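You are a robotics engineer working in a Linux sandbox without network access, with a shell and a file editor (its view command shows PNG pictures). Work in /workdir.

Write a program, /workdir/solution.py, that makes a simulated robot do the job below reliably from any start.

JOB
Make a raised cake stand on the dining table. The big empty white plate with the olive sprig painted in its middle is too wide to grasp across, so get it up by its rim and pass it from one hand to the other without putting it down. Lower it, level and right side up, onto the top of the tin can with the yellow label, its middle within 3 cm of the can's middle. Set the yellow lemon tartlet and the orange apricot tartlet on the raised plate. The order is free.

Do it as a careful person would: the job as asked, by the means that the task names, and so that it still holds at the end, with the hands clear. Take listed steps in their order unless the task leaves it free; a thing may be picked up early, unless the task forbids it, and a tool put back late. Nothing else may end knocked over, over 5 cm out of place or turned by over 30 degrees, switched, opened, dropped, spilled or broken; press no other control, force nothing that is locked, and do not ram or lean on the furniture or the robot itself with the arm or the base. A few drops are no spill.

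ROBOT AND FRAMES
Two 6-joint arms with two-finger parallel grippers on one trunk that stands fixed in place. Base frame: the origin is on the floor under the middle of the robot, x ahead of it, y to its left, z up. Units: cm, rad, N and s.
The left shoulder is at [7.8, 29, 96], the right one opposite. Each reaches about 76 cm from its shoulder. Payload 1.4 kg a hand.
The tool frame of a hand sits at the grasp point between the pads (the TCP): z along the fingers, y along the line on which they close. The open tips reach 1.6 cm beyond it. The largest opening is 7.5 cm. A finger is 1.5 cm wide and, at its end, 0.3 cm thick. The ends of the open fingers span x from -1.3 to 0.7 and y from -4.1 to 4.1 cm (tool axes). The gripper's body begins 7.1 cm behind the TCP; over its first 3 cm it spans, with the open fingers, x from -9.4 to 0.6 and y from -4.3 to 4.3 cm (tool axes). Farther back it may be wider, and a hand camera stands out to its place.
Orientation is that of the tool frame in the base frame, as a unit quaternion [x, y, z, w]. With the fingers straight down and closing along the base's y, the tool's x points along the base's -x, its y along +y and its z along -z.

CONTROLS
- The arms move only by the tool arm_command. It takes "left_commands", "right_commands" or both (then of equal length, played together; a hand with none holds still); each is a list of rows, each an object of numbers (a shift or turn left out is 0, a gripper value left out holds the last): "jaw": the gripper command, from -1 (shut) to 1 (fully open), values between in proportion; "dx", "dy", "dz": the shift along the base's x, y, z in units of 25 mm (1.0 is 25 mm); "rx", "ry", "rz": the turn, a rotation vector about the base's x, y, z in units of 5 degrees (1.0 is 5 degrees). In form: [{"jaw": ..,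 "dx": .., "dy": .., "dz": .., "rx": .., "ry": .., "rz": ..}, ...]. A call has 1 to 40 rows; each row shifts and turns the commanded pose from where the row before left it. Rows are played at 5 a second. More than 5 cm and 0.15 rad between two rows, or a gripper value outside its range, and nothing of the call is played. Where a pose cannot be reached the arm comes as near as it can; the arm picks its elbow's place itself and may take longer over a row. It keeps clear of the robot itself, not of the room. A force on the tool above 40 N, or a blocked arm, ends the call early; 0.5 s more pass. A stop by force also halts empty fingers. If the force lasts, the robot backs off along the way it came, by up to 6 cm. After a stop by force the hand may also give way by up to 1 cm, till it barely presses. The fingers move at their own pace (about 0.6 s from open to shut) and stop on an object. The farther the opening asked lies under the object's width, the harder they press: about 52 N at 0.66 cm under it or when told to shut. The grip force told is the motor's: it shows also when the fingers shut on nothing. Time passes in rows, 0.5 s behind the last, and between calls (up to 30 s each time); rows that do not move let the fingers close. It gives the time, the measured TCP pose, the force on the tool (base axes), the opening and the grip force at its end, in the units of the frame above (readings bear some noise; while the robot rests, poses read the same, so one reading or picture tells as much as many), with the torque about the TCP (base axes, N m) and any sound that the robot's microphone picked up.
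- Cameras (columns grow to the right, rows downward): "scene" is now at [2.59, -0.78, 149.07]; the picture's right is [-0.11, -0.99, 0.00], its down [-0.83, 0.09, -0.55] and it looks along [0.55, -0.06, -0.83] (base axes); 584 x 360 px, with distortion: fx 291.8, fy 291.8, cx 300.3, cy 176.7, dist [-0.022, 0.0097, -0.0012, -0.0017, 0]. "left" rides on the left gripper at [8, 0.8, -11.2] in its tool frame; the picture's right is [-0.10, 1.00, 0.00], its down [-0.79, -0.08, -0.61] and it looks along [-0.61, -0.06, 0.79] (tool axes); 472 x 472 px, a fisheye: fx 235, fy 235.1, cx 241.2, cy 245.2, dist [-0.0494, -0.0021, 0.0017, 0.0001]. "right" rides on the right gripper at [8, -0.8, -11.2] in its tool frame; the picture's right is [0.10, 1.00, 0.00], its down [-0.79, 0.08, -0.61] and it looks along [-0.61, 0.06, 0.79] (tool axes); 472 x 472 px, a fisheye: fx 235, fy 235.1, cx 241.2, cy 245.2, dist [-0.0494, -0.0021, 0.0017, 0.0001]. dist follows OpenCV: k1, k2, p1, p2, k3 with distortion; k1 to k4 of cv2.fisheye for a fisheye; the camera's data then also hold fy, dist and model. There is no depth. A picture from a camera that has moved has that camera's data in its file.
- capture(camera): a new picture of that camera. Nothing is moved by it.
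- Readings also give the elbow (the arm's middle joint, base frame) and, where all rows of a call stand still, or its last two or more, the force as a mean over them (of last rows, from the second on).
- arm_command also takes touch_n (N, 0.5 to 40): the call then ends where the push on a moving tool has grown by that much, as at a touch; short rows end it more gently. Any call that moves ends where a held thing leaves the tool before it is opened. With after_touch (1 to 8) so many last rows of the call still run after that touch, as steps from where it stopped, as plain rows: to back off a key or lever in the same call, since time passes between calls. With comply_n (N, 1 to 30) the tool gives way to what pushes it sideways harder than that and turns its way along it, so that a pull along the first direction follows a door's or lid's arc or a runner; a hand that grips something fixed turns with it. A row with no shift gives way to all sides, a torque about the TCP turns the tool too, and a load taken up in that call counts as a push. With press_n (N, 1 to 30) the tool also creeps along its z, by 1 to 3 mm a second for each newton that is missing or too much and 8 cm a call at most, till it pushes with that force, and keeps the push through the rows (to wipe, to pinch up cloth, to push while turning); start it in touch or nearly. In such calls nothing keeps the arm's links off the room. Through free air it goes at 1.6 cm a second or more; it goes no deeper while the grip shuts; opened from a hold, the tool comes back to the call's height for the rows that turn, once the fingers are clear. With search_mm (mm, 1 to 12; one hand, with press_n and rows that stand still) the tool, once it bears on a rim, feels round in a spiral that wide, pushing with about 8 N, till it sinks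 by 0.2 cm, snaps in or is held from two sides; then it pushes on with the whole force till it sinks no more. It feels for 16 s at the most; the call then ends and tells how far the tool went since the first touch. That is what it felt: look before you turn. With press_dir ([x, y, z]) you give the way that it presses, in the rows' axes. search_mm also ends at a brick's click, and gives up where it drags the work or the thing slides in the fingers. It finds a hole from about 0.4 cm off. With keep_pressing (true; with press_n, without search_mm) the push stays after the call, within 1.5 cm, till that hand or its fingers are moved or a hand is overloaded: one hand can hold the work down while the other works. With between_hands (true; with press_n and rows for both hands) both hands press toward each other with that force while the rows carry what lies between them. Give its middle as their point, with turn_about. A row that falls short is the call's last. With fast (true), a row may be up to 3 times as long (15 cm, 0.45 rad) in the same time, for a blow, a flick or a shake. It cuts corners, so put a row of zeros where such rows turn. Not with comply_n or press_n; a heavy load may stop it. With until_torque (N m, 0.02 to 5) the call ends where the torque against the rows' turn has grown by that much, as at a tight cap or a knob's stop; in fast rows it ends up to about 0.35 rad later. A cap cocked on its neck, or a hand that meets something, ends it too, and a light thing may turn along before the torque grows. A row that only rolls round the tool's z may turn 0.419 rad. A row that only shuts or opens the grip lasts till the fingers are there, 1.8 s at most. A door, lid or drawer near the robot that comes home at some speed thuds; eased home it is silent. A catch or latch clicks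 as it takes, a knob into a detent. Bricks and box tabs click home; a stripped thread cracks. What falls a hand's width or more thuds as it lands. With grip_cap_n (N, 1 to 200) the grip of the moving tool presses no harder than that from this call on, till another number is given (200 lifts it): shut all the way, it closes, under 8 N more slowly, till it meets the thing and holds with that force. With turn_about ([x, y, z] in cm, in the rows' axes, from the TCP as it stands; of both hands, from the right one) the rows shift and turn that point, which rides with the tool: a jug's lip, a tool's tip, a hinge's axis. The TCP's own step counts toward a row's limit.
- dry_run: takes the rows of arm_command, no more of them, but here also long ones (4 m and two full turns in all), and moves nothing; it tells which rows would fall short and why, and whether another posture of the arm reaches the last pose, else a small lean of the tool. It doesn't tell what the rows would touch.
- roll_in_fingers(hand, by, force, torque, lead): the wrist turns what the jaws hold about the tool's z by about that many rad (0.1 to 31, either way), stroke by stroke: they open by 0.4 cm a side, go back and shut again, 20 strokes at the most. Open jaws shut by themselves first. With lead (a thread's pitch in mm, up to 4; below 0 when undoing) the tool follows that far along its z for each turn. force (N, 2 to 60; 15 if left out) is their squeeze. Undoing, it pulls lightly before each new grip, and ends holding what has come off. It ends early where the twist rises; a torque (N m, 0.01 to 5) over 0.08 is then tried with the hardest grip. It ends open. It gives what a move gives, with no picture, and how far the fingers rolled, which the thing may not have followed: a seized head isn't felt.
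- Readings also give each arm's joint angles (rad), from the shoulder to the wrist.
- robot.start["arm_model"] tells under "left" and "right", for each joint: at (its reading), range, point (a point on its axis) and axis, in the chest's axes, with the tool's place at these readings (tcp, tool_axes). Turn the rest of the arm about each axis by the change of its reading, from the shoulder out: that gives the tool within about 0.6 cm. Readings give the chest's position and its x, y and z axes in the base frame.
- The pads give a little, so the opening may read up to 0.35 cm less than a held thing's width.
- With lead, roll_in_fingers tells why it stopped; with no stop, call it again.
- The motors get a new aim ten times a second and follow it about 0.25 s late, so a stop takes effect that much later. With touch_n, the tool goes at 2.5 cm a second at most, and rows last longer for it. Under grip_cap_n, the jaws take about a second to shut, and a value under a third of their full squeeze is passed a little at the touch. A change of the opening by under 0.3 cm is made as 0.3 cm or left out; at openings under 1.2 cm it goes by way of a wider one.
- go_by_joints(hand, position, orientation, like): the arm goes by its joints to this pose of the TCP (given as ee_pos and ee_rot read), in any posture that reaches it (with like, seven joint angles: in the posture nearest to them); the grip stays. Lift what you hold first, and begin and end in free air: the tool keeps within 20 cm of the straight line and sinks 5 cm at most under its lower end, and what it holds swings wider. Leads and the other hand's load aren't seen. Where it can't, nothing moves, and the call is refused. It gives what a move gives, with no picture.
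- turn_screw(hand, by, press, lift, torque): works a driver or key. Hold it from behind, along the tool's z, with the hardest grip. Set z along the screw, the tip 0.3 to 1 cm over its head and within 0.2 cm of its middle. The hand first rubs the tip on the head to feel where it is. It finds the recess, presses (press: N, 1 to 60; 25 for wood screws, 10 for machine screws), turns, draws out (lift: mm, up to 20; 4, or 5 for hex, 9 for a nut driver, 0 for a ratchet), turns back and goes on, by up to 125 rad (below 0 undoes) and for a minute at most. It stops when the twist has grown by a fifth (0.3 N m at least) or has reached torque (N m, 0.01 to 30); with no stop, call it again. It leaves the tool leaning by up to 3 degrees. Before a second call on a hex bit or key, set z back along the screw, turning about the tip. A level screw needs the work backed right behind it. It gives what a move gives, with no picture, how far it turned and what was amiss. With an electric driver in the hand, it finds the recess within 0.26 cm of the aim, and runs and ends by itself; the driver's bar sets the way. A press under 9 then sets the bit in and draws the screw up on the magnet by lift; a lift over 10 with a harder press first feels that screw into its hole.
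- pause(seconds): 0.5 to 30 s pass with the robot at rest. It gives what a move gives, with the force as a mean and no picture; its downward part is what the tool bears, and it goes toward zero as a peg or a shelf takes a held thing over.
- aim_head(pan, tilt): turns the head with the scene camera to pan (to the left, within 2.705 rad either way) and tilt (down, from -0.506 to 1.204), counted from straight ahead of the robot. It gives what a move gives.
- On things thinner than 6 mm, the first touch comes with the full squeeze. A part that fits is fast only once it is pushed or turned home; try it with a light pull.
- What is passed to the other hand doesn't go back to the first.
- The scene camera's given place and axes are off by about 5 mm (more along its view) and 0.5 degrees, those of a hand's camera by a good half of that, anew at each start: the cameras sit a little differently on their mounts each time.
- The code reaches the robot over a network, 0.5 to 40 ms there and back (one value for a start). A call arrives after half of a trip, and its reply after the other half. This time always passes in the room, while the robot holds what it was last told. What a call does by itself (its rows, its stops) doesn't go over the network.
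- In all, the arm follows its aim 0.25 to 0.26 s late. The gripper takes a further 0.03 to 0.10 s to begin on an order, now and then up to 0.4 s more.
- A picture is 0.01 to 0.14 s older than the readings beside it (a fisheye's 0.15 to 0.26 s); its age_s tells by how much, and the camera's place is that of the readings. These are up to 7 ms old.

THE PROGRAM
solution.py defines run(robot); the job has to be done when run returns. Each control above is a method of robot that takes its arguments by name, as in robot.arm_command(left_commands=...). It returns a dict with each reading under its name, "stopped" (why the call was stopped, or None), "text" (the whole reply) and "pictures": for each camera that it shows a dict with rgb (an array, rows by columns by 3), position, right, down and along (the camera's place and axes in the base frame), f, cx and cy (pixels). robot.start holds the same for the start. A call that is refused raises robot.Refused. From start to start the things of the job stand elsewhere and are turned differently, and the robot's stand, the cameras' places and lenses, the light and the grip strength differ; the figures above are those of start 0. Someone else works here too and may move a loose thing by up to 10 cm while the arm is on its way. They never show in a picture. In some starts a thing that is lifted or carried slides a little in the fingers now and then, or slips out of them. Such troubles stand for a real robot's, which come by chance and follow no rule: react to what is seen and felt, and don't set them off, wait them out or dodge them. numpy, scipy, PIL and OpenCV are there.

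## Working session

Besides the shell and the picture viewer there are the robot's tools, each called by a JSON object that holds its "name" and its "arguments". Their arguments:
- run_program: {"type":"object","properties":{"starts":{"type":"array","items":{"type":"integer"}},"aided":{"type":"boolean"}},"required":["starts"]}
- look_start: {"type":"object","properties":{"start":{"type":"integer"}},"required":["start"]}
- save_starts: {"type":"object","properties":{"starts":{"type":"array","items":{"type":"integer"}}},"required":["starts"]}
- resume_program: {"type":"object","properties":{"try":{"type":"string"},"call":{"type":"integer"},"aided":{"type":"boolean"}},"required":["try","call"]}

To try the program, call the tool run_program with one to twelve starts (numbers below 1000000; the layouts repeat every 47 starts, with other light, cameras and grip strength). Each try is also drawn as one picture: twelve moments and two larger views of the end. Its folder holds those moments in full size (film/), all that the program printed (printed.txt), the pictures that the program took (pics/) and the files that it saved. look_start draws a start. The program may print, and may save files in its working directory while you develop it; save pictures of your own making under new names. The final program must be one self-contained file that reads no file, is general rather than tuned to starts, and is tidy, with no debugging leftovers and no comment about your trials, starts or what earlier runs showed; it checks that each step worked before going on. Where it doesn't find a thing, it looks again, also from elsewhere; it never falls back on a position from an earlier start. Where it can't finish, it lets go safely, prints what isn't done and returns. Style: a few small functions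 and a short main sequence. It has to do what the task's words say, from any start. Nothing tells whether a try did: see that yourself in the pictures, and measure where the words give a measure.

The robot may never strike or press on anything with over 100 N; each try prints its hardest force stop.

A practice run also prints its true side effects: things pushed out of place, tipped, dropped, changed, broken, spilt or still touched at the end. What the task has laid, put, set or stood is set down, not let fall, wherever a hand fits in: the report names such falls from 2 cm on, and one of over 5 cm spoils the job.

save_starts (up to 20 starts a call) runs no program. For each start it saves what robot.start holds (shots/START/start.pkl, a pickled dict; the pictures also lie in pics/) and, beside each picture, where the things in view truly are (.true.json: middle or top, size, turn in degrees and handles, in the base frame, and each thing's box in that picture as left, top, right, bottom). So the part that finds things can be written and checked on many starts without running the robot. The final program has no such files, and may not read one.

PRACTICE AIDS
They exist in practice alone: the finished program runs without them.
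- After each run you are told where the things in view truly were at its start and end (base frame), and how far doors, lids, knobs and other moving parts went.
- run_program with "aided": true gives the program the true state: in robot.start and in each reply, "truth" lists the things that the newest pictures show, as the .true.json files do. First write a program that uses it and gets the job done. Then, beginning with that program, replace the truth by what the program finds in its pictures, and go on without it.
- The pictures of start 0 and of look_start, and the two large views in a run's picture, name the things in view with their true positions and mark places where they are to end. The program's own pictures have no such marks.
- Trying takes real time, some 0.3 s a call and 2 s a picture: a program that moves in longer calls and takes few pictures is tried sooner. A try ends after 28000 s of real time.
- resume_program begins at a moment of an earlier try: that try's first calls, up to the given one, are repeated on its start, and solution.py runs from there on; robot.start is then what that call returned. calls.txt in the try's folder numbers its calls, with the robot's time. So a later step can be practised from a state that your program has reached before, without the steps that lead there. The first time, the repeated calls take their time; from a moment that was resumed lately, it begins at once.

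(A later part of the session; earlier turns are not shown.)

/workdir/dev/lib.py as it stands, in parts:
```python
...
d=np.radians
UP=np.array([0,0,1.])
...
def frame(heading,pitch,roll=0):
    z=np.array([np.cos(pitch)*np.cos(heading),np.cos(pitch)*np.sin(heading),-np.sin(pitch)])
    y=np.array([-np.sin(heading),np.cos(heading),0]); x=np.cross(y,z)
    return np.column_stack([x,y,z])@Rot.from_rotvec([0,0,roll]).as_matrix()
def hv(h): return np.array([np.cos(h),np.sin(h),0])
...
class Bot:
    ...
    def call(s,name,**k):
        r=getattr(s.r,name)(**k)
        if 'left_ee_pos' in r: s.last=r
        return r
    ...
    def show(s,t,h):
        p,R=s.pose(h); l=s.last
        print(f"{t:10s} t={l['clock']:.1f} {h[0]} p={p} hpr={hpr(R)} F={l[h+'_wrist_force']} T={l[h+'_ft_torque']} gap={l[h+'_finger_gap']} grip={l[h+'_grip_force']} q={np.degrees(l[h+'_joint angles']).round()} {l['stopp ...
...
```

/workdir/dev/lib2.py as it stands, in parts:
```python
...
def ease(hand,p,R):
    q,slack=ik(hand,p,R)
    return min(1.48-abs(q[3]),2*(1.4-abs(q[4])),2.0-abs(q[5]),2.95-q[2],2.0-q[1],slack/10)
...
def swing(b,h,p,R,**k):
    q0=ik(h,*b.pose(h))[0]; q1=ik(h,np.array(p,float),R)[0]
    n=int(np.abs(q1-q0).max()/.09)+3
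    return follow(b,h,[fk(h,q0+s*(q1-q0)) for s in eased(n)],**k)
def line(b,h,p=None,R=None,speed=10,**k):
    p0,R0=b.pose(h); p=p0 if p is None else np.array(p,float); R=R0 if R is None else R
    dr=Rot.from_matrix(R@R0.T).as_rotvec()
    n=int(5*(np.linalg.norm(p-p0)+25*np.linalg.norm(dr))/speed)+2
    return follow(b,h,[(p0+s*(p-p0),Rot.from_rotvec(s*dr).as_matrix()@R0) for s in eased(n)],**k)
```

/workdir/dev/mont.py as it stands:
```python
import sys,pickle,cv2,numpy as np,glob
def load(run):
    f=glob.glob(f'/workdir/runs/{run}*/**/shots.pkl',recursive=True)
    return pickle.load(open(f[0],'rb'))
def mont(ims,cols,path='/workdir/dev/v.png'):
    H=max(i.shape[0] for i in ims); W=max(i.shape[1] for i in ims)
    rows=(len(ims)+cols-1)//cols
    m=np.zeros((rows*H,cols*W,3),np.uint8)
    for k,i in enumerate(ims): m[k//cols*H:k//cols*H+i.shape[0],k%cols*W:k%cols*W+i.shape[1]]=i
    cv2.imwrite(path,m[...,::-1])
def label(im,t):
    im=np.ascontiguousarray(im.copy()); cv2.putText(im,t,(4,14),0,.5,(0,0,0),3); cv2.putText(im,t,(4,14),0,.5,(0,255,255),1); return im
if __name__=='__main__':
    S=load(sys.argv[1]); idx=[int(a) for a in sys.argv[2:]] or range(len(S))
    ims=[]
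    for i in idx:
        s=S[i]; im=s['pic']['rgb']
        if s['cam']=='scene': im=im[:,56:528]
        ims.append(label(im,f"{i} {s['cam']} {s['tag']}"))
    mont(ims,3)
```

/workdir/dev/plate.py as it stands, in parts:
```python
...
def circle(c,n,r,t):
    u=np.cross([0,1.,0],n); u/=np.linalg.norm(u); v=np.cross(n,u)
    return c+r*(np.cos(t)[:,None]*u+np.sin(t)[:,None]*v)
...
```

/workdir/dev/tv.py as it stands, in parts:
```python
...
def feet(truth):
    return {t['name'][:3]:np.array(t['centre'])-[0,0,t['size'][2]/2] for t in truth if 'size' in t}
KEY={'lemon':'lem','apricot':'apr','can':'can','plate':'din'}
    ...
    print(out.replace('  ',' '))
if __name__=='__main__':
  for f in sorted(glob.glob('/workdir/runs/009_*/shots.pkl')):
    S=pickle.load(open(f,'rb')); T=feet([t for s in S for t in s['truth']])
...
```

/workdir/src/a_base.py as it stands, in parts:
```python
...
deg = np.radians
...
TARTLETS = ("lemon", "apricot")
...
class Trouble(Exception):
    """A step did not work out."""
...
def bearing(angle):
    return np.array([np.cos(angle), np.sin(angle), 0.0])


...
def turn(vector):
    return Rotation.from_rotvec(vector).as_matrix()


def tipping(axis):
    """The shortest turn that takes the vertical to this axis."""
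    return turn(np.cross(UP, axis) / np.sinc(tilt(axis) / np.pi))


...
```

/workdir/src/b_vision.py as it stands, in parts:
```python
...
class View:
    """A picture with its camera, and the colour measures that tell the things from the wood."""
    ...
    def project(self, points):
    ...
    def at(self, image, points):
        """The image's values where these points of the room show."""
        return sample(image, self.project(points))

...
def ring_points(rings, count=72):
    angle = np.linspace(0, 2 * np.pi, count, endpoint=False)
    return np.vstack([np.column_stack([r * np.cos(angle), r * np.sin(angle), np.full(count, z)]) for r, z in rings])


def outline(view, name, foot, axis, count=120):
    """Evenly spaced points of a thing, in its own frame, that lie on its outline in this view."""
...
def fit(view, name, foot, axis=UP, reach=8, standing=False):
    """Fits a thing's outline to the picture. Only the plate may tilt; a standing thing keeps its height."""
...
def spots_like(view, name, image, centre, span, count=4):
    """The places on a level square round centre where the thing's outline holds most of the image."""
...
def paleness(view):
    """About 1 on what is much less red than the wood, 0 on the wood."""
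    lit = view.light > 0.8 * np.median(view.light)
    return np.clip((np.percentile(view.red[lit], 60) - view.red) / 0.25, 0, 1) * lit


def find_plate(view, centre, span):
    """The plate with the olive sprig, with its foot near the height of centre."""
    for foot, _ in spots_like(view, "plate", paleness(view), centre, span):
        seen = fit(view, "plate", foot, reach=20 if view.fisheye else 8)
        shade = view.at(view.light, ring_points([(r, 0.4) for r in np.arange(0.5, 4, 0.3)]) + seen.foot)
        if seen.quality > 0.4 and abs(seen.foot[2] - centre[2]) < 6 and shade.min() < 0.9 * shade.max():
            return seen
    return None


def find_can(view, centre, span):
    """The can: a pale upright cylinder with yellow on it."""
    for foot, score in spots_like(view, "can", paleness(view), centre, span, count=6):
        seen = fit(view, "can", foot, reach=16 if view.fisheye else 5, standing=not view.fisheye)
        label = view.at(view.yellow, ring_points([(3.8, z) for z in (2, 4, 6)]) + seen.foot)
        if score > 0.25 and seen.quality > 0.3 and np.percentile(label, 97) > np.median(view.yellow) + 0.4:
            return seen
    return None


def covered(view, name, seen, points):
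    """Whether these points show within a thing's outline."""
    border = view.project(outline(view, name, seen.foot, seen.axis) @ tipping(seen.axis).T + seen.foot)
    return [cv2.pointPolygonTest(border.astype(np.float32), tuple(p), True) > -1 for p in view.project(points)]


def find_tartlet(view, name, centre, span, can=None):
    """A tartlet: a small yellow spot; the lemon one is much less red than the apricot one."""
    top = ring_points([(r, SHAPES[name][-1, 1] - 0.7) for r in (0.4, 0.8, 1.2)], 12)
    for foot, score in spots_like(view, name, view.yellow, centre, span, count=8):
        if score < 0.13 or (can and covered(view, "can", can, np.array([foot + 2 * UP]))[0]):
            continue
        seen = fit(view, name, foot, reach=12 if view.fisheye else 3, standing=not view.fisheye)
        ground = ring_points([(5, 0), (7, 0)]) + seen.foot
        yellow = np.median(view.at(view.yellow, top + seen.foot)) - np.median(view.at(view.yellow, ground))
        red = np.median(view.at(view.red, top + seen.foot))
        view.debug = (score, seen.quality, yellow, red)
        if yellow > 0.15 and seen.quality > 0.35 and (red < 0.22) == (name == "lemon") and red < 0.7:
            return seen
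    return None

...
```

```bash
cd /workdir && python3 -c "
import sys; sys.path.insert(0,'dev')
from mont import *
ims=[]
for s,idx in ((19,(1,3)),(2,(3,4)),(10,(3,)),(29,(1,))):
    S=pickle.load(open(f'runs/009_start{s}/shots.pkl','rb'))
    print(s,[x['tag'] for x in S])
    for i in idx:
      if i<len(S): ims.append(label(S[i]['pic']['rgb'],f'{s} '+S[i]['tag']))
mont(ims,3)
"
```

```text
19 ['survey', 'lemon far', 'lemon near', 'apricot far']
2 ['survey', 'lemon far', 'lemon near', 'apricot far', 'apricot near']
10 ['survey', 'lemon far', 'lemon near', 'apricot far']
29 ['survey', 'lemon far', 'apricot far', 'apricot near']
```

View /workdir/dev/v.png

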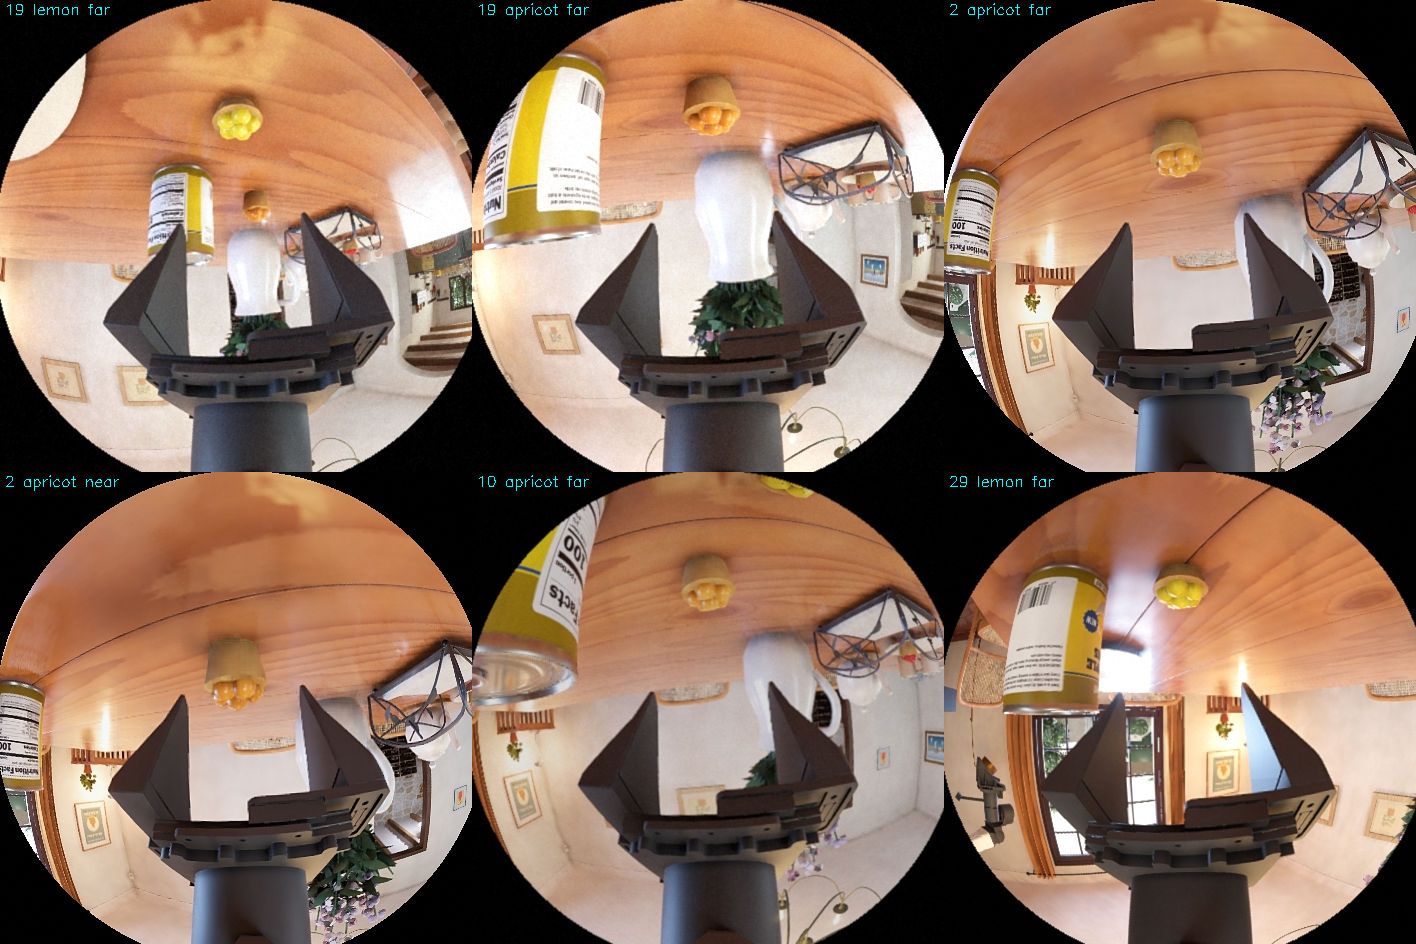

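```bash
cd /workdir && cat > dev/tv3.py <<'EOF'
from tv import *
ims=[]
def draw(v,name,s,im,col=(0,0,255),z=1):
    px=v.project(outline(v,name,s.foot,s.axis,40)@tipping(s.axis).T+s.foot)
    for p in px: cv2.circle(im,tuple(np.round((p+.5)*z-.5).astype(int)),1,col,-1)
    return px
if __name__=='__main__':
  for f in sorted(glob.glob('/workdir/runs/009_*/shots.pkl')):
    S=pickle.load(open(f,'rb')); T=feet([t for s in S for t in s['truth']]); out=f.split('start')[1].split('/')[0]
    for s in S[1:]:
        n=s['tag'].split()[0]; v=View(s['pic']); c=T[KEY[n]]+[.5,.5,0]
        foot,score=spots_like(v,n,v.yellow,c,6,1)[0]
        se=fit(v,n,foot,reach=12)
        out+=f" | {n[0]} s{score:.2f} q{se.quality:.2f} {se.foot-T[KEY[n]]}"
        im=cv2.resize(s['pic']['rgb'],None,fx=2,fy=2); px=draw(v,n,se,im,z=2); m=(px.mean(0)*2).astype(int)
        ims.append(np.pad(im,((90,90),(90,90),(0,0)))[m[1]:m[1]+180,m[0]:m[0]+180])
    print(out.replace('  ',' '))
  mont(ims[:40],8)
EOF
cd dev && python3 tv3.py
```

```text
1 | l s0.89 q0.82 [-0.2 0.1 0.3] | l s0.84 q0.82 [-0.2 0.3 0.5] | a s0.32 q0.72 [-0.2 0.4 0. ] | a s0.38 q0.75 [-0.  0.4 0.1]
10 | l s0.61 q0.79 [ 0.6 -0.7 -1.7] | l s0.64 q0.77 [ 0.6 -0.4 -1.3] | a s0.29 q0.73 [ 1.1 -0.1 -1.6]
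12 | l s0.76 q0.88 [-0.5 0.2 -0.3] | l s0.81 q0.88 [-0.2 0.2 -0.4] | a s0.33 q0.69 [ 0.3 0.1 -0.8] | a s0.34 q0.57 [ 0.3 0.2 -0.5]
19 | l s0.60 q0.64 [ 0.4 0.1 -1.7] | l s0.64 q0.68 [ 0.  0.3 -1. ] | a s0.31 q0.65 [ 0.4 0.6 -1.1]
2 | l s0.95 q0.90 [ 0.7 -1.5 0.9] | l s0.97 q0.91 [ 0.4 -1.4 0.8] | a s0.37 q0.79 [ 1.5 -0.5 1.1] | a s0.36 q0.62 [ 1. -0.4 1.3]
27 | l s0.55 q0.78 [ 0.3 0.8 -2.4] | l s0.58 q0.81 [ 0.4 0.4 -1.8] | a s0.26 q0.73 [-1.3 1. -2. ]
28 | l s0.80 q0.93 [-0. -0.1 -0.6] | l s0.75 q0.88 [ 0.4 -0.1 -0.7] | a s0.34 q0.74 [ 0.4 -0.1 -0.1]
29 | l s0.90 q0.87 [ 1.2 -1.2 1. ] | a s0.34 q0.71 [ 0.9 -0.1 0.8] | a s0.32 q0.67 [ 0.6 -0.3 0.7]
3 | l s0.90 q0.84 [ 0.8 -0.9 1.2] | l s1.00 q0.78 [ 0.3 -0.9 1.2] | a s0.42 q0.68 [1. 0.1 1.4] | a s0.37 q0.54 [0.4 0.2 1.7]
31 | l s0.75 q0.72 [ 2.1 -0.6 -0.8] | l s0.83 q0.68 [ 0.6 -0.4 0.1] | a s0.29 q0.70 [ 0.4 -1.2 -0.3] | a s0.28 q0.72 [ 0. -0.9 0.1]
43 | l s0.84 q0.81 [-0.6 -0.1 -0.8] | l s0.73 q0.80 [-0.5 0.1 -0.6] | a s0.31 q0.62 [ 0.5 -0.3 -1.8] | a s0.28 q0.67 [ 0.  0.2 -0.8]
6 | l s0.91 q0.97 [ 0.6 -1.6 0.1] | l s0.77 q0.84 [ 0.7 -1.4 0.1] | a s0.32 q0.72 [ 1.5 -0.5 -0.3] | a s0.28 q0.59 [ 1.6 -0.3 -0.3]
```

View /workdir/dev/v.png

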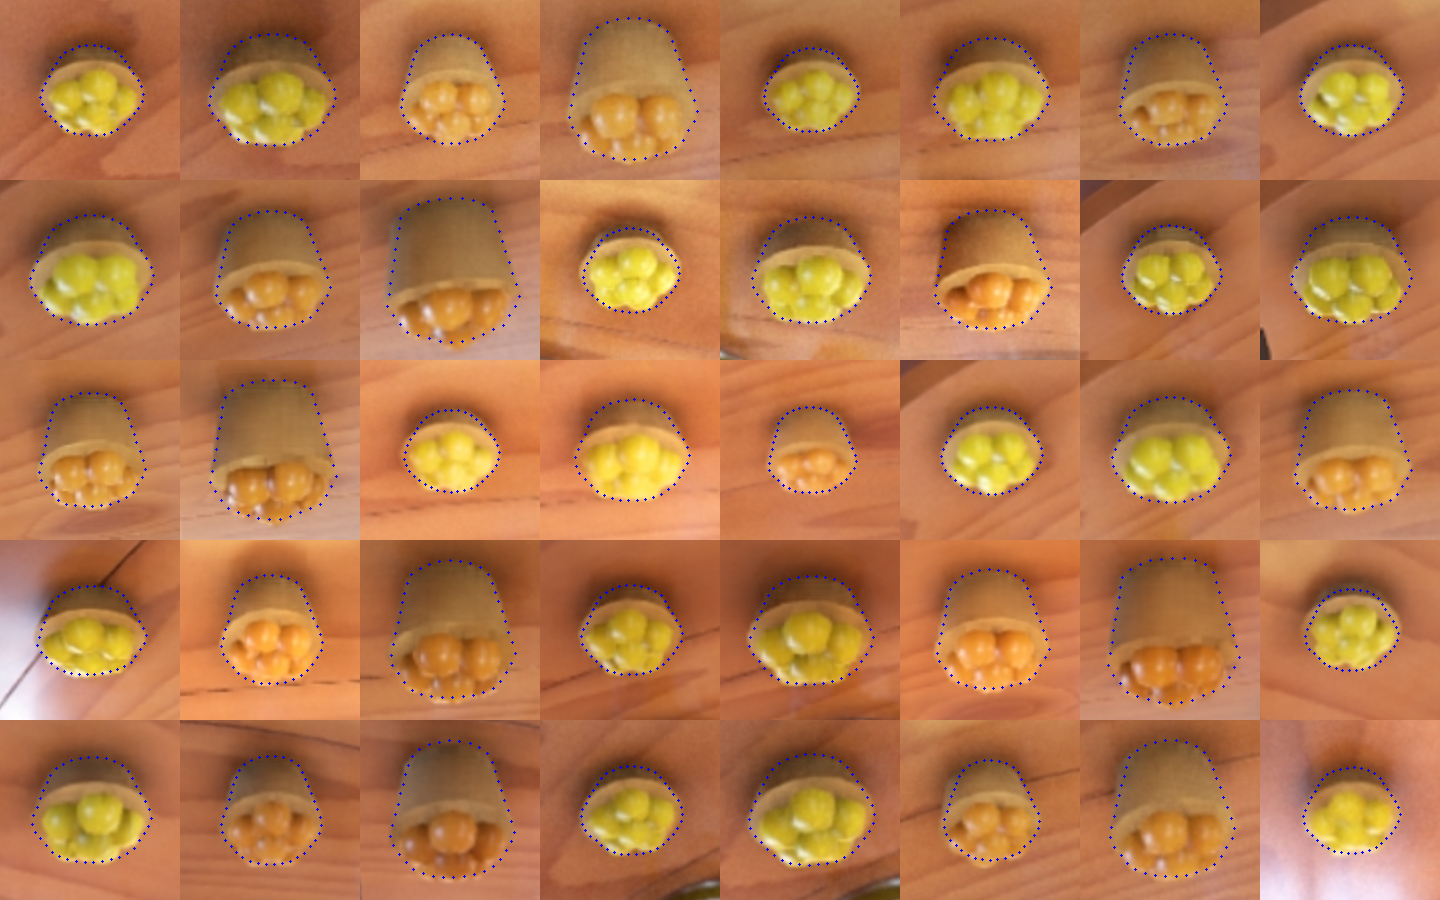

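```bash
cd /workdir && cat > dev/t5.py <<'EOF'
exec(open('/workdir/dev/lib.py').read()+open('/workdir/dev/lib2.py').read())
for S in [(50,-5,92),(55,-5,92),(55,-10,92),(52,-12,92),(55,0,92),(48,-36,92),(52,-36,88),(55,-36,84)]:
    S=np.array(S,float); out=f'{S}'
    for h,roll,Hs in (('right',90,range(-20,130,5)),('left',-90,range(-130,20,5))):
        e={H:min(ease(h,S-r*hv(d(H))+z*UP,frame(d(H),d(13),d(roll))) for r,z in ((10,1.3),(18,3))) for H in Hs}
        ok=[H for H in e if e[H]>.1]; b=max(e,key=e.get); out+=f' {h} {ok[:1]+ok[-1:]} best {b} {e[b]:.2f}'
    H=np.arctan2(S[1]-30,S[0]-6)
    out+=' tart '+' '.join(f"{p}:{min(ease('left',S-2*hv(H)+z*UP,frame(H,d(p))) for z in (3,12)):.2f}" for p in (32,40,48,56,64))
    print(out)
import json,glob
rows=[]
for n in range(47):
    T={}
    for f in glob.glob(f'/workdir/shots/{n}/pics/*.true.json'):
        j=json.load(open(f)); j=j if isinstance(j,list) else j.get('things',j)
        for t in j:
            if 'centre' in t: T[t['name'][:3]]=np.array(t['centre'][:2])
    rows.append(T)
dist=lambda T,a,b: round(np.linalg.norm(T[a]-(T[b] if isinstance(b,str) else b))) if a in T and (not isinstance(b,str) or b in T) else -1
for k,(a,b) in dict(canL=('can',np.array([6,30])),lemL=('lem',np.array([6,30])),aprL=('apr',np.array([6,30])),lemcan=('lem','can'),aprcan=('apr','can'),lemapr=('lem','apr'),platecan=('din','can')).items():
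    print(k,sorted((dist(T,a,b),n) for n,T in enumerate(rows) if dist(T,a,b)>0)[::-1 if k.endswith('L') else 1][:9])
EOF
python3 dev/t5.py
```

```text
[50. -5. 92.] right [45, 80] best 60 0.41 left [-90, -10] best -65 0.61 tart 32:0.96 40:0.62 48:0.28 56:-0.06 64:-0.39
[55. -5. 92.] right [0, 80] best 55 0.61 left [-85, -5] best -65 0.71 tart 32:0.63 40:0.29 48:-0.05 56:-0.39 64:-0.72
[ 55. -10.  92.] right [35, 75] best 50 0.54 left [-90, -10] best -70 0.71 tart 32:0.37 40:0.04 48:-0.30 56:-0.64 64:-0.98
[ 52. -12.  92.] right [40, 70] best 50 0.43 left [-90, -15] best -70 0.68 tart 32:0.45 40:0.12 48:-0.22 56:-0.56 64:-0.89
[55.  0. 92.] right [5, 85] best 60 0.70 left [-85, -5] best -60 0.70 tart 32:0.86 40:0.52 48:0.18 56:-0.16 64:-0.49
[ 48. -36.  92.] right [15, 35] best 15 0.21 left [-85, -25] best -70 0.52 tart 32:-0.97 40:-1.29 48:-1.62 56:-1.96 64:-2.30
[ 52. -36.  88.] right [15, 40] best 20 0.34 left [-75, -20] best -60 0.48 tart 32:-1.03 40:-1.34 48:-1.67 56:-2.01 64:-2.35
[ 55. -36.  84.] right [15, 45] best 25 0.33 left [-70, -20] best -50 0.43 tart 32:-1.08 40:-1.38 48:-1.70 56:-2.04 64:-2.38
canL [(85, 12), (83, 28), (82, 40), (82, 17), (81, 30), (81, 26), (80, 46), (79, 14), (78, 24)]
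lemL [(64, 29), (64, 9), (60, 3), (58, 22), (58, 1), (57, 32), (56, 43), (56, 35), (55, 20)]
aprL [(77, 27), (72, 33), (72, 28), (70, 40), (70, 19), (69, 20), (69, 12), (68, 37), (68, 15)]
lemcan [(11, 29), (13, 23), (13, 32), (13, 43), (14, 10), (14, 18), (15, 3), (15, 19), (16, 25)]
aprcan [(11, 33), (12, 11), (13, 4), (13, 19), (14, 16), (14, 39), (15, 10), (16, 3), (17, 44)]
lemapr [(8, 5), (8, 34), (9, 8), (9, 9), (11, 24), (12, 4), (12, 13), (12, 17), (13, 10)]
platecan [(20, 26), (23, 9), (24, 0), (26, 29), (26, 30), (26, 46), (27, 2), (27, 6), (27, 20)]
```

```bash
cd /workdir && cat > dev/e6.py <<'EOF'
def run(robot):
    b=Bot(robot)
    swing(b,'left',[22,48,102],frame(d(30),d(80)))
    for pt in (45,35,25,18):
        R=frame(d(0),d(pt))
        swing(b,'left',[70,22,92],R,gap=4.5); line(b,'left',[70,22,83.5 if pt<30 else 81],R,hold=2)
        b.call('arm_command',left_commands=[{}]*20,press_n=2,press_dir=[0,0,-1]); b.show(f'touch{pt}','left')
        line(b,'left',[70,22,92],R)
EOF
cat dev/lib.py dev/lib2.py dev/e6.py > solution.py; python3 - <<'EOF'
import json,glob
for n in (0,1,2):
  T={}
  for f in glob.glob(f'/workdir/shots/{n}/pics/*.true.json'):
    j=json.load(open(f)); j=j if isinstance(j,list) else j.get('things',j)
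    for t in j:
        if 'centre' in t: T[t['name'][:6]]=t['centre'][:2]
  print(n,T)
EOF
```

```text
0 {'dinner': [52.2, -34.7], 'can of': [62.4, -13.1], 'lemon ': [47.2, 20.0], 'aprico': [70.9, 23.1]}
1 {'dinner': [53.4, -36.4], 'can of': [74.0, 1.9], 'lemon ': [53.4, -3.2], 'aprico': [59.8, 18.6]}
2 {'dinner': [54.5, -32.6], 'can of': [64.5, -7.2], 'lemon ': [48.9, 5.2], 'aprico': [71.3, 18.5]}
```

```bash
cd /workdir && sed -i 's/\[70,22,/[68,3,/g; s/frame(d(0),d(pt))/frame(d(-22),d(pt))/' dev/e6.py && cat dev/lib.py dev/lib2.py dev/e6.py > solution.py
```

```text
(no output)
```

{"name": "run_program", "arguments": {"starts": [0], "aided": true}}

```text
start 0: the program ran to its end; ended at 50 s after 17 calls; force stops 0; side effects: none; picture: runs/010_start0/film.png
truly, at the start (base frame, cm): dinner plate middle [52.2, -34.7, 77.4], turned -82.0 degrees; can of fruit middle [62.4, -13.1, 82.2], turned 16.0 degrees; lemon tartlet middle [47.2, 20.0, 78.1], turned -136.0 degrees; apricot tartlet middle [70.9, 23.1, 78.8], turned -56.0 degrees
truly, at the end (base frame, cm): dinner plate middle [52.2, -34.7, 77.4], turned -82.0 degrees; can of fruit middle [62.4, -13.1, 82.2], turned 16.0 degrees; lemon tartlet middle [47.2, 20.0, 78.1], turned -136.0 degrees; apricot tartlet middle [70.9, 23.1, 78.8], turned -56.0 degrees; flower jug middle [90.1, 24.6, 86.6], turned 130.0 degrees; flower bunch middle [91.9, 22.6, 101.9], turned -180.0 degrees; wire napkin holder middle [78.0, 39.5, 81.1], turned 166.0 degrees; white napkin middle [78.0, 39.5, 77.8], its own corners [[87.3, 45.0, 77.7], [86.7, 45.2, 77.8], [86.7, 44.7, 77.9], [86.8, 44.5, 78.0]], 27% lying open
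touch45    t=16.6 l p=[67.7   2.78 79.93] hpr=[-22.14  44.32  -0.13] F=[0.2, 0.2, 6.0] T=[-0.03, 0.18, -0.11] gap=4.5 grip=0.1 q=[24. 81.  0. 23. 30. 91.  1.] 
touch35    t=26.6 l p=[68.26  2.79 79.2 ] hpr=[-22.06  32.39   0.05] F=[-5.8, 3.1, 3.4] T=[-0.05, 0.06, -0.05] gap=4.5 grip=0.0 q=[24. 69.  0. 57. -4. 92.  1.] 
touch25    t=37.4 l p=[68.14  2.85 81.39] hpr=[-21.98  23.26  -0.03] F=[-6.2, 2.8, 5.5] T=[0.33, 0.74, -0.04] gap=4.5 grip=0.0 q=[ 24.  64.   0.  70. -21.  92.   1.] 
touch18    t=47.7 l p=[68.36  2.93 83.46] hpr=[-21.91  15.96  -0.11] F=[-7.2, 3.9, 7.1] T=[0.33, 0.84, 0.01] gap=4.5 grip=0.1 q=[ 24.  62.   0.  76. -32.  92.   1.]
```

```bash
cd /workdir
cat > src/c_arm.py <<'EOF'


# ---------------------------------------------------------------- moving

def grip_frame(heading, pitch, roll=0.0):
    """Tool axes with the fingers along heading, pitched down; at roll 0 the camera is underneath."""
    along = np.cos(pitch) * bearing(heading) - np.sin(pitch) * UP
    across = bearing(heading + np.pi / 2)
    return np.column_stack([np.cross(across, along), across, along]) @ turn(roll * UP)


def turn_between(first, second):
    return Rotation.from_matrix(second @ first.T).as_rotvec()


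def eased(count):
    return (1 - np.cos(np.pi * np.arange(1, count + 1) / count)) / 2


class Arm:
    """One arm: its geometry, its moves and its camera. A pose is (position, matrix of the tool's axes)."""

    UPPER, FORE, BEND, WRIST, HAND, OFFSET = 26.4, 25.22, 0.24, 7.4, 16.62, 4.4

    def __init__(self, robot, name, readings):
        self.robot, self.name, self.readings = robot, name, readings
        self.side = 1 if name == "left" else -1
        self.base = np.array(readings["chest position"]) + [6, 30 * self.side, 0]
        self.load = None

    @property
    def pose(self):
        return (np.array(self.readings[f"{self.name}_ee_pos"]),
                Rotation.from_quat(self.readings[f"{self.name}_ee_rot"]).as_matrix())

    @property
    def gap(self):
        return self.readings[f"{self.name}_finger_gap"]

    def joints(self, position, axes):
        """The joint angles of a pose, and by how much the arm could stretch farther."""
        x, z = axes[:, 0], axes[:, 2]
        wrist = position - self.HAND * z - self.OFFSET * x - self.base
        swivel = np.arctan2(wrist[1], wrist[0])
        out = bearing(swivel)
        dip = np.arctan2(z @ out, z[2]) % (2 * np.pi)
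        far, high = wrist @ out - self.WRIST * np.sin(dip) - 2, wrist[2] - self.WRIST * np.cos(dip)
        span = np.hypot(far, high)
        elbow = np.arccos(np.clip((span ** 2 - self.UPPER ** 2 - self.FORE ** 2) / (2 * self.UPPER * self.FORE), -1, 1))
        shoulder = np.arctan2(far, high) - np.arctan2(self.FORE * np.sin(elbow), self.UPPER + self.FORE * np.cos(elbow))
        plain = np.cos(dip) * out - np.sin(dip) * UP
        angles = [swivel, shoulder, elbow, dip - shoulder - elbow - self.BEND,
                  np.arcsin(z @ bearing(swivel + np.pi / 2)), np.arctan2(np.cross(plain, x) @ z, plain @ x)]
        return np.array(angles), self.UPPER + self.FORE - span

    def pose_at(self, angles):
        swivel, shoulder, elbow, nod, yaw, roll = angles
        link = lambda angle: np.sin(angle) * bearing(swivel) + np.cos(angle) * UP
        dip = shoulder + elbow + self.BEND + nod
        wrist = (self.base + 2 * bearing(swivel) + self.UPPER * link(shoulder)
                 + self.FORE * link(shoulder + elbow) + self.WRIST * link(dip))
        z = np.cos(yaw) * link(dip) + np.sin(yaw) * bearing(swivel + np.pi / 2)
        x = turn(roll * z) @ link(dip + np.pi / 2)
        return wrist + self.HAND * z + self.OFFSET * x, np.column_stack([x, np.cross(z, x), z])

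    def ease(self, *poses):
        """The least distance, in rad, from the arm's limits over these poses; below 0 is out of reach."""
        margins = []
        for pose in poses:
            (_, shoulder, elbow, nod, yaw, roll), stretch = self.joints(*pose)
            margins += [2 - shoulder, 2.7 - elbow, 1.48 - abs(nod), 2 * (1.4 - abs(yaw)), 2 - abs(roll), stretch / 10]
        return min(margins)

    def command(self, rows, **options):
        for first in range(0, len(rows), 40):
            reply = self.robot.arm_command(**{f"{self.name}_commands": rows[first:first + 40]}, **options)
            self.readings.update(reply)
            if reply["stopped"]:
                raise Trouble(f"the {self.name} arm stopped: {reply['stopped']}")

    def follow(self, poses, gap=None, **options):
        rows, (position, axes) = [], self.pose
        jaw = {} if gap is None else {"jaw": gap / 3.75 - 1}
        for goal, goal_axes in poses:
            step = np.append((goal - position) / 2.5, turn_between(axes, goal_axes) / deg(5))
            count = int(max(np.linalg.norm(step[:3]), np.linalg.norm(step[3:])) / 1.6) + 1
            rows += [dict(zip(("dx", "dy", "dz", "rx", "ry", "rz"), map(float, step / count)), **jaw)] * count
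            position, axes = goal, goal_axes
        self.command(rows + [{}], **options)

    def line(self, goal, goal_axes=None, speed=10, **options):
        """A straight move that starts and ends softly."""
        position, axes = self.pose
        twist = np.zeros(3) if goal_axes is None else turn_between(axes, goal_axes)
        count = int(5 * (np.linalg.norm(goal - position) + 25 * np.linalg.norm(twist)) / speed) + 2
        self.follow([(position + s * (goal - position), turn(s * twist) @ axes) for s in eased(count)], **options)

    def shift(self, offset, **options):
        self.line(self.pose[0] + offset, **options)

    def settle(self, goal, goal_axes, **options):
        """A straight move, and another one for what the soft joints left over."""
        self.line(goal, goal_axes, **options)
        if np.linalg.norm(goal - self.pose[0]) > 0.25:
            self.line(goal, goal_axes, **options)

    def swing(self, goal, goal_axes, **options):
        """A long move through free air, joint by joint."""
        start, end = self.joints(*self.pose)[0], self.joints(goal, goal_axes)[0]
        count = int(np.abs(end - start).max() / 0.09) + 3
        self.follow([self.pose_at(start + s * (end - start)) for s in eased(count)], **options)

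    def park(self):
        """Out of the head camera's way."""
        self.swing(self.base + [16, 19 * self.side, 6], grip_frame(deg(30) * self.side, deg(80)))

    def shut(self, force=200):
        self.command([{"jaw": -1}] * (5 if force > 8 else 12), grip_cap_n=force)

    def open(self, gap):
        """Opens the fingers little by little."""
        self.command([{"jaw": float(width) / 3.75 - 1} for width in np.linspace(self.gap, gap, 7)[1:]] + [{}])
        self.load = None

    def look(self):
        return View(self.robot.capture(camera=self.name)["pictures"][self.name])
EOF
python3 - <<'EOF'
import pickle
s=pickle.load(open('/workdir/shots/0/start.pkl','rb')); print([k for k in s]); print(s['chest position'] if 'chest position' in s else None)
import numpy as np
print({tuple(np.round(pickle.load(open(f'/workdir/shots/{n}/start.pkl','rb'))['chest position'],1)) for n in range(47)})
EOF
```

```text
['stopped', 'text', 'clock', 'left_ee_pos', 'left_ee_rot', 'left_wrist_force', 'left_ft_torque', 'left_finger_gap', 'left_grip_force', 'left_joint angles', 'left_elbow', 'right_ee_pos', 'right_ee_rot', 'right_wrist_force', 'right_ft_torque', 'right_finger_gap', 'right_grip_force', 'right_joint angles', 'right_elbow', 'chest position', 'chest axes', 'head pan, tilt', 'pictures', 'arm_model']
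[0.0, 0.01, 96.0]
{(np.float64(0.0), np.float64(0.0), np.float64(96.0))}
```

```bash
cd /workdir && python3 - <<'EOF'
import re
p='src/b_vision.py'; s=open(p).read()
s=s[:s.index('def find_plate(')]+'''def find_plate(view, centre, span):
    """The plate with the olive sprig, with its foot near the height of centre."""
    for foot, _ in spots_like(view, "plate", paleness(view), centre, span):
        seen = fit(view, "plate", foot, reach=20 if view.fisheye else 8)
        blue = view.at(view.rgb, ring_points([(r, 0.4) for r in np.arange(0.5, 4, 0.3)]) + seen.foot)[:, 2]
        if seen.quality > 0.4 and abs(seen.foot[2] - centre[2]) < 6 and blue.min() < 0.9 * blue.max():
            return seen
    return None


def find_can(view, centre, span):
    """The can: a pale upright cylinder with yellow on it."""
    for foot, score in spots_like(view, "can", paleness(view), centre, span, count=6):
        seen = fit(view, "can", foot, reach=16 if view.fisheye else 5, standing=not view.fisheye)
        label = view.at(view.yellow, ring_points([(3.8, z) for z in (2, 4, 6)]) + seen.foot)
        if score > 0.25 and seen.quality > 0.3 and np.percentile(label, 97) > np.median(view.yellow) + 0.4:
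            return seen
    return None


def covered(view, name, seen, point):
    """Whether a point shows within a thing's outline."""
    border = view.project(outline(view, name, seen.foot, seen.axis) @ tipping(seen.axis).T + seen.foot)
    return cv2.pointPolygonTest(border.astype(np.float32), tuple(view.project(point)), True) > -1


def find_tartlet(view, name, centre, span, can=None):
    """A tartlet: a small yellow spot. The lemon one is more than twice as yellow as the apricot one."""
    scale = 1.45 if view.fisheye else 1.0
    least, most = (0.33 * scale, np.inf) if name == "lemon" else (0.135 * scale, 0.33 * scale)
    for foot, score in spots_like(view, name, view.yellow, centre, span, count=8):
        if least < score < most and not (can and covered(view, "can", can, foot + 2 * UP)):
            seen = fit(view, name, foot, reach=12 if view.fisheye else 2, standing=not view.fisheye)
            if seen.quality > 0.35:
                return seen
    return None


def find_edge(view, plate):
    """The table's edge nearest the robot: the direction into the table, and how far inside the plate lies."""
    green = np.log(view.rgb[..., 1] + 12)
    along, depth = np.arange(-45, 45.0), np.arange(3, 50, 0.3)
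    edges = []
    for angle in deg(np.arange(-70, 70.1, 1.0)):
        inward = bearing(angle)
        points = plate - depth[:, None, None] * inward + along[:, None] * bearing(angle + np.pi / 2)
        shade = view.at(green, points)
        on_wood = (view.at(view.light, points + 1.5 * inward) > 0.85 * np.median(view.light)) & (points[..., 0] > 23)
        drop = (np.clip(shade[:-4] - shade[4:], -0.3, 0.3) * on_wood[2:-2]).mean(axis=1) - 0.002 * depth[2:-2]
        edges.append((drop.max(), angle, depth[2 + drop.argmax()]))
    return max(edges)[1:]
'''
open(p,'w').write(s)
EOF
cat > dev/tv.py <<'EOF'
import sys,time; sys.path.insert(0,'/workdir/dev')
from mont import *
exec(open('/workdir/src/a_base.py').read()+open('/workdir/src/b_vision.py').read()+open('/workdir/src/c_arm.py').read())
np.set_printoptions(precision=1, suppress=True)
def feet(truth):
    return {t['name'][:3]:np.array(t['centre'])-[0,0,t['size'][2]/2] for t in truth if 'size' in t}
KEY={'lemon':'lem','apricot':'apr','can':'can','plate':'din'}
def err(s,k,T): return 'NONE' if s is None else (f'{s.foot-T[k]} q{s.quality:.2f}' if k in T else '?')
def survey(pic,T,tag):
    t0=time.time(); v=View(pic); out=f'{tag:>4}'
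    p=find_plate(v,np.array([55,-10,76.]),50); out+=' P'+err(p,'din',T)
    if p is None: print(out); return
    mid=np.array([60,5,p.foot[2]]); c=find_can(v,mid,40); out+=' C'+err(c,'can',T)
    for n in TARTLETS:
        s=find_tartlet(v,n,mid,40,c); out+=f' {n[0].upper()}'+err(s,KEY[n],T)
    a,o=find_edge(v,p.foot); out+=f' edge {np.degrees(a):.0f} in {o:.1f}'
    print(out.replace('  ',' '))
if __name__=='__main__':
  for f in sorted(glob.glob('/workdir/runs/009_*/shots.pkl')):
    S=pickle.load(open(f,'rb')); T=feet([t for s in S for t in s['truth']])
    survey(S[0]['pic'],T,f.split('start')[1].split('/')[0])
    print('     hand can',' '.join(err(find_can(View(s['pic']),T['can']+[1,1,0],12),'can',T) for s in S[1:] if 'far' in s['tag']))
EOF
python3 dev/tv.py
```

```text
  1 P[-1.8 -0.5 0.9] q1.00 C[-1.6 -1.1 1. ] q0.82 L[-1.4 -0.6 0.9] q0.77 A[-1.4 -1.2 0.9] q0.66 edge -2 in 9.6
     hand can [-0.9 -0.1  1.2] q0.57 [-1.   0.5  0.8] q0.62
 10 P[-1. -0.1 0.6] q1.00 C[-1. -0.4 0.6] q0.91 L[-1.2 -0.5 0.6] q0.88 A[-0.6 -0.1 0.6] q0.45 edge -1 in 17.1
     hand can [ 0.4 -0.5 -0.2] q0.50 NONE
 12 P[0.6 0.3 1.8] q1.00 C[0.4 0.2 1.9] q0.88 L[ 0.3 -0.  1.8] q0.51 A[-0.  0.  1.8] q0.62 edge -1 in 9.6
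     hand can [ 0.5  1.1 -0.5] q0.50 [0.3 0.7 0.5] q0.53
 19 P[ 0.8 -0.7 1.1] q1.00 C[ 0.5 -0.6 1.1] q0.70 L[ 0.4 -0.8 1.1] q0.62 A[-0.5 -0.8 1.1] q0.38 edge -46 in 9.3
     hand can [-1.3  0.3 -0.6] q0.62 NONE
  2 P[0.3 0.6 1.3] q1.00 C[0.2 0.4 1.4] q0.82 L[0.3 0.4 1.3] q0.66 A[2.4 1.2 1.3] q0.38 edge -1 in 10.5
     hand can [ 6.1 -4.1 -0.3] q0.59 [ 2.6 -3.1  2. ] q0.53
 27 P[-0.6 0.7 1.1] q1.00 C[-0.5 0.4 1.2] q0.78 L[-0.2 0.6 1.1] q0.56 A[-1.2 0.4 1.1] q0.70 edge -1 in 12.3
     hand can [-0.5  0.7 -0.8] q0.77 NONE
 28 P[ 0.4 0.8 -0.1] q1.00 C[ 0.5 0.5 -0.1] q0.87 L[ 0.8 0.6 -0.1] q0.70 A[ 0.2 0.5 -0.1] q0.68 edge -2 in 10.8
     hand can [-0.5 -0.3 -1.3] q0.59 NONE
 29 P[-0.6 0.6 1.1] q1.00 C[-0.4 0.4 1.1] q0.78 LNONE A[-1.2 -0.2 1.1] q0.57 edge -1 in 15.3
     hand can [-0.1 -2.2  0.8] q0.38 [-0.4 -0.   0.9] q0.38
  3 P[-1.4 -0.5 1. ] q1.00 C[-1.7 -0.8 1.1] q0.82 L[-1.5 -0.8 1. ] q0.93 A[-2.8 -1.2 1. ] q0.48 edge -1 in 10.2
     hand can [-0.2 -0.5  3.2] q0.65 [0.4 0.4 2.7] q0.50
 31 P[0.3 0.7 0.5] q1.00 C[-0.1 0.6 0.6] q0.89 L[0.5 0.5 0.5] q0.89 A[-0.3 0.5 0.5] q0.42 edge -46 in 8.4
     hand can NONE [-0.4 -0.8  1.3] q0.67
 43 P[-0.9 0.1 0.9] q1.00 C[-0.9 -0.1 0.9] q0.80 L[-0.9 0.1 0.9] q0.77 A[-1. -0.4 0.9] q0.49 edge -2 in 12.9
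     hand can [-0.5  0.6 -0.7] q0.36 [0.8 0.  2.5] q0.64
  6 P[-0.6 -0.1 1.2] q0.98 C[-0.7 -0.3 1.2] q0.78 L[-0.6 -0.2 1.2] q0.83 A[-0.6 -0.5 1.2] q0.52 edge 43 in 8.7
     hand can NONE NONE
```

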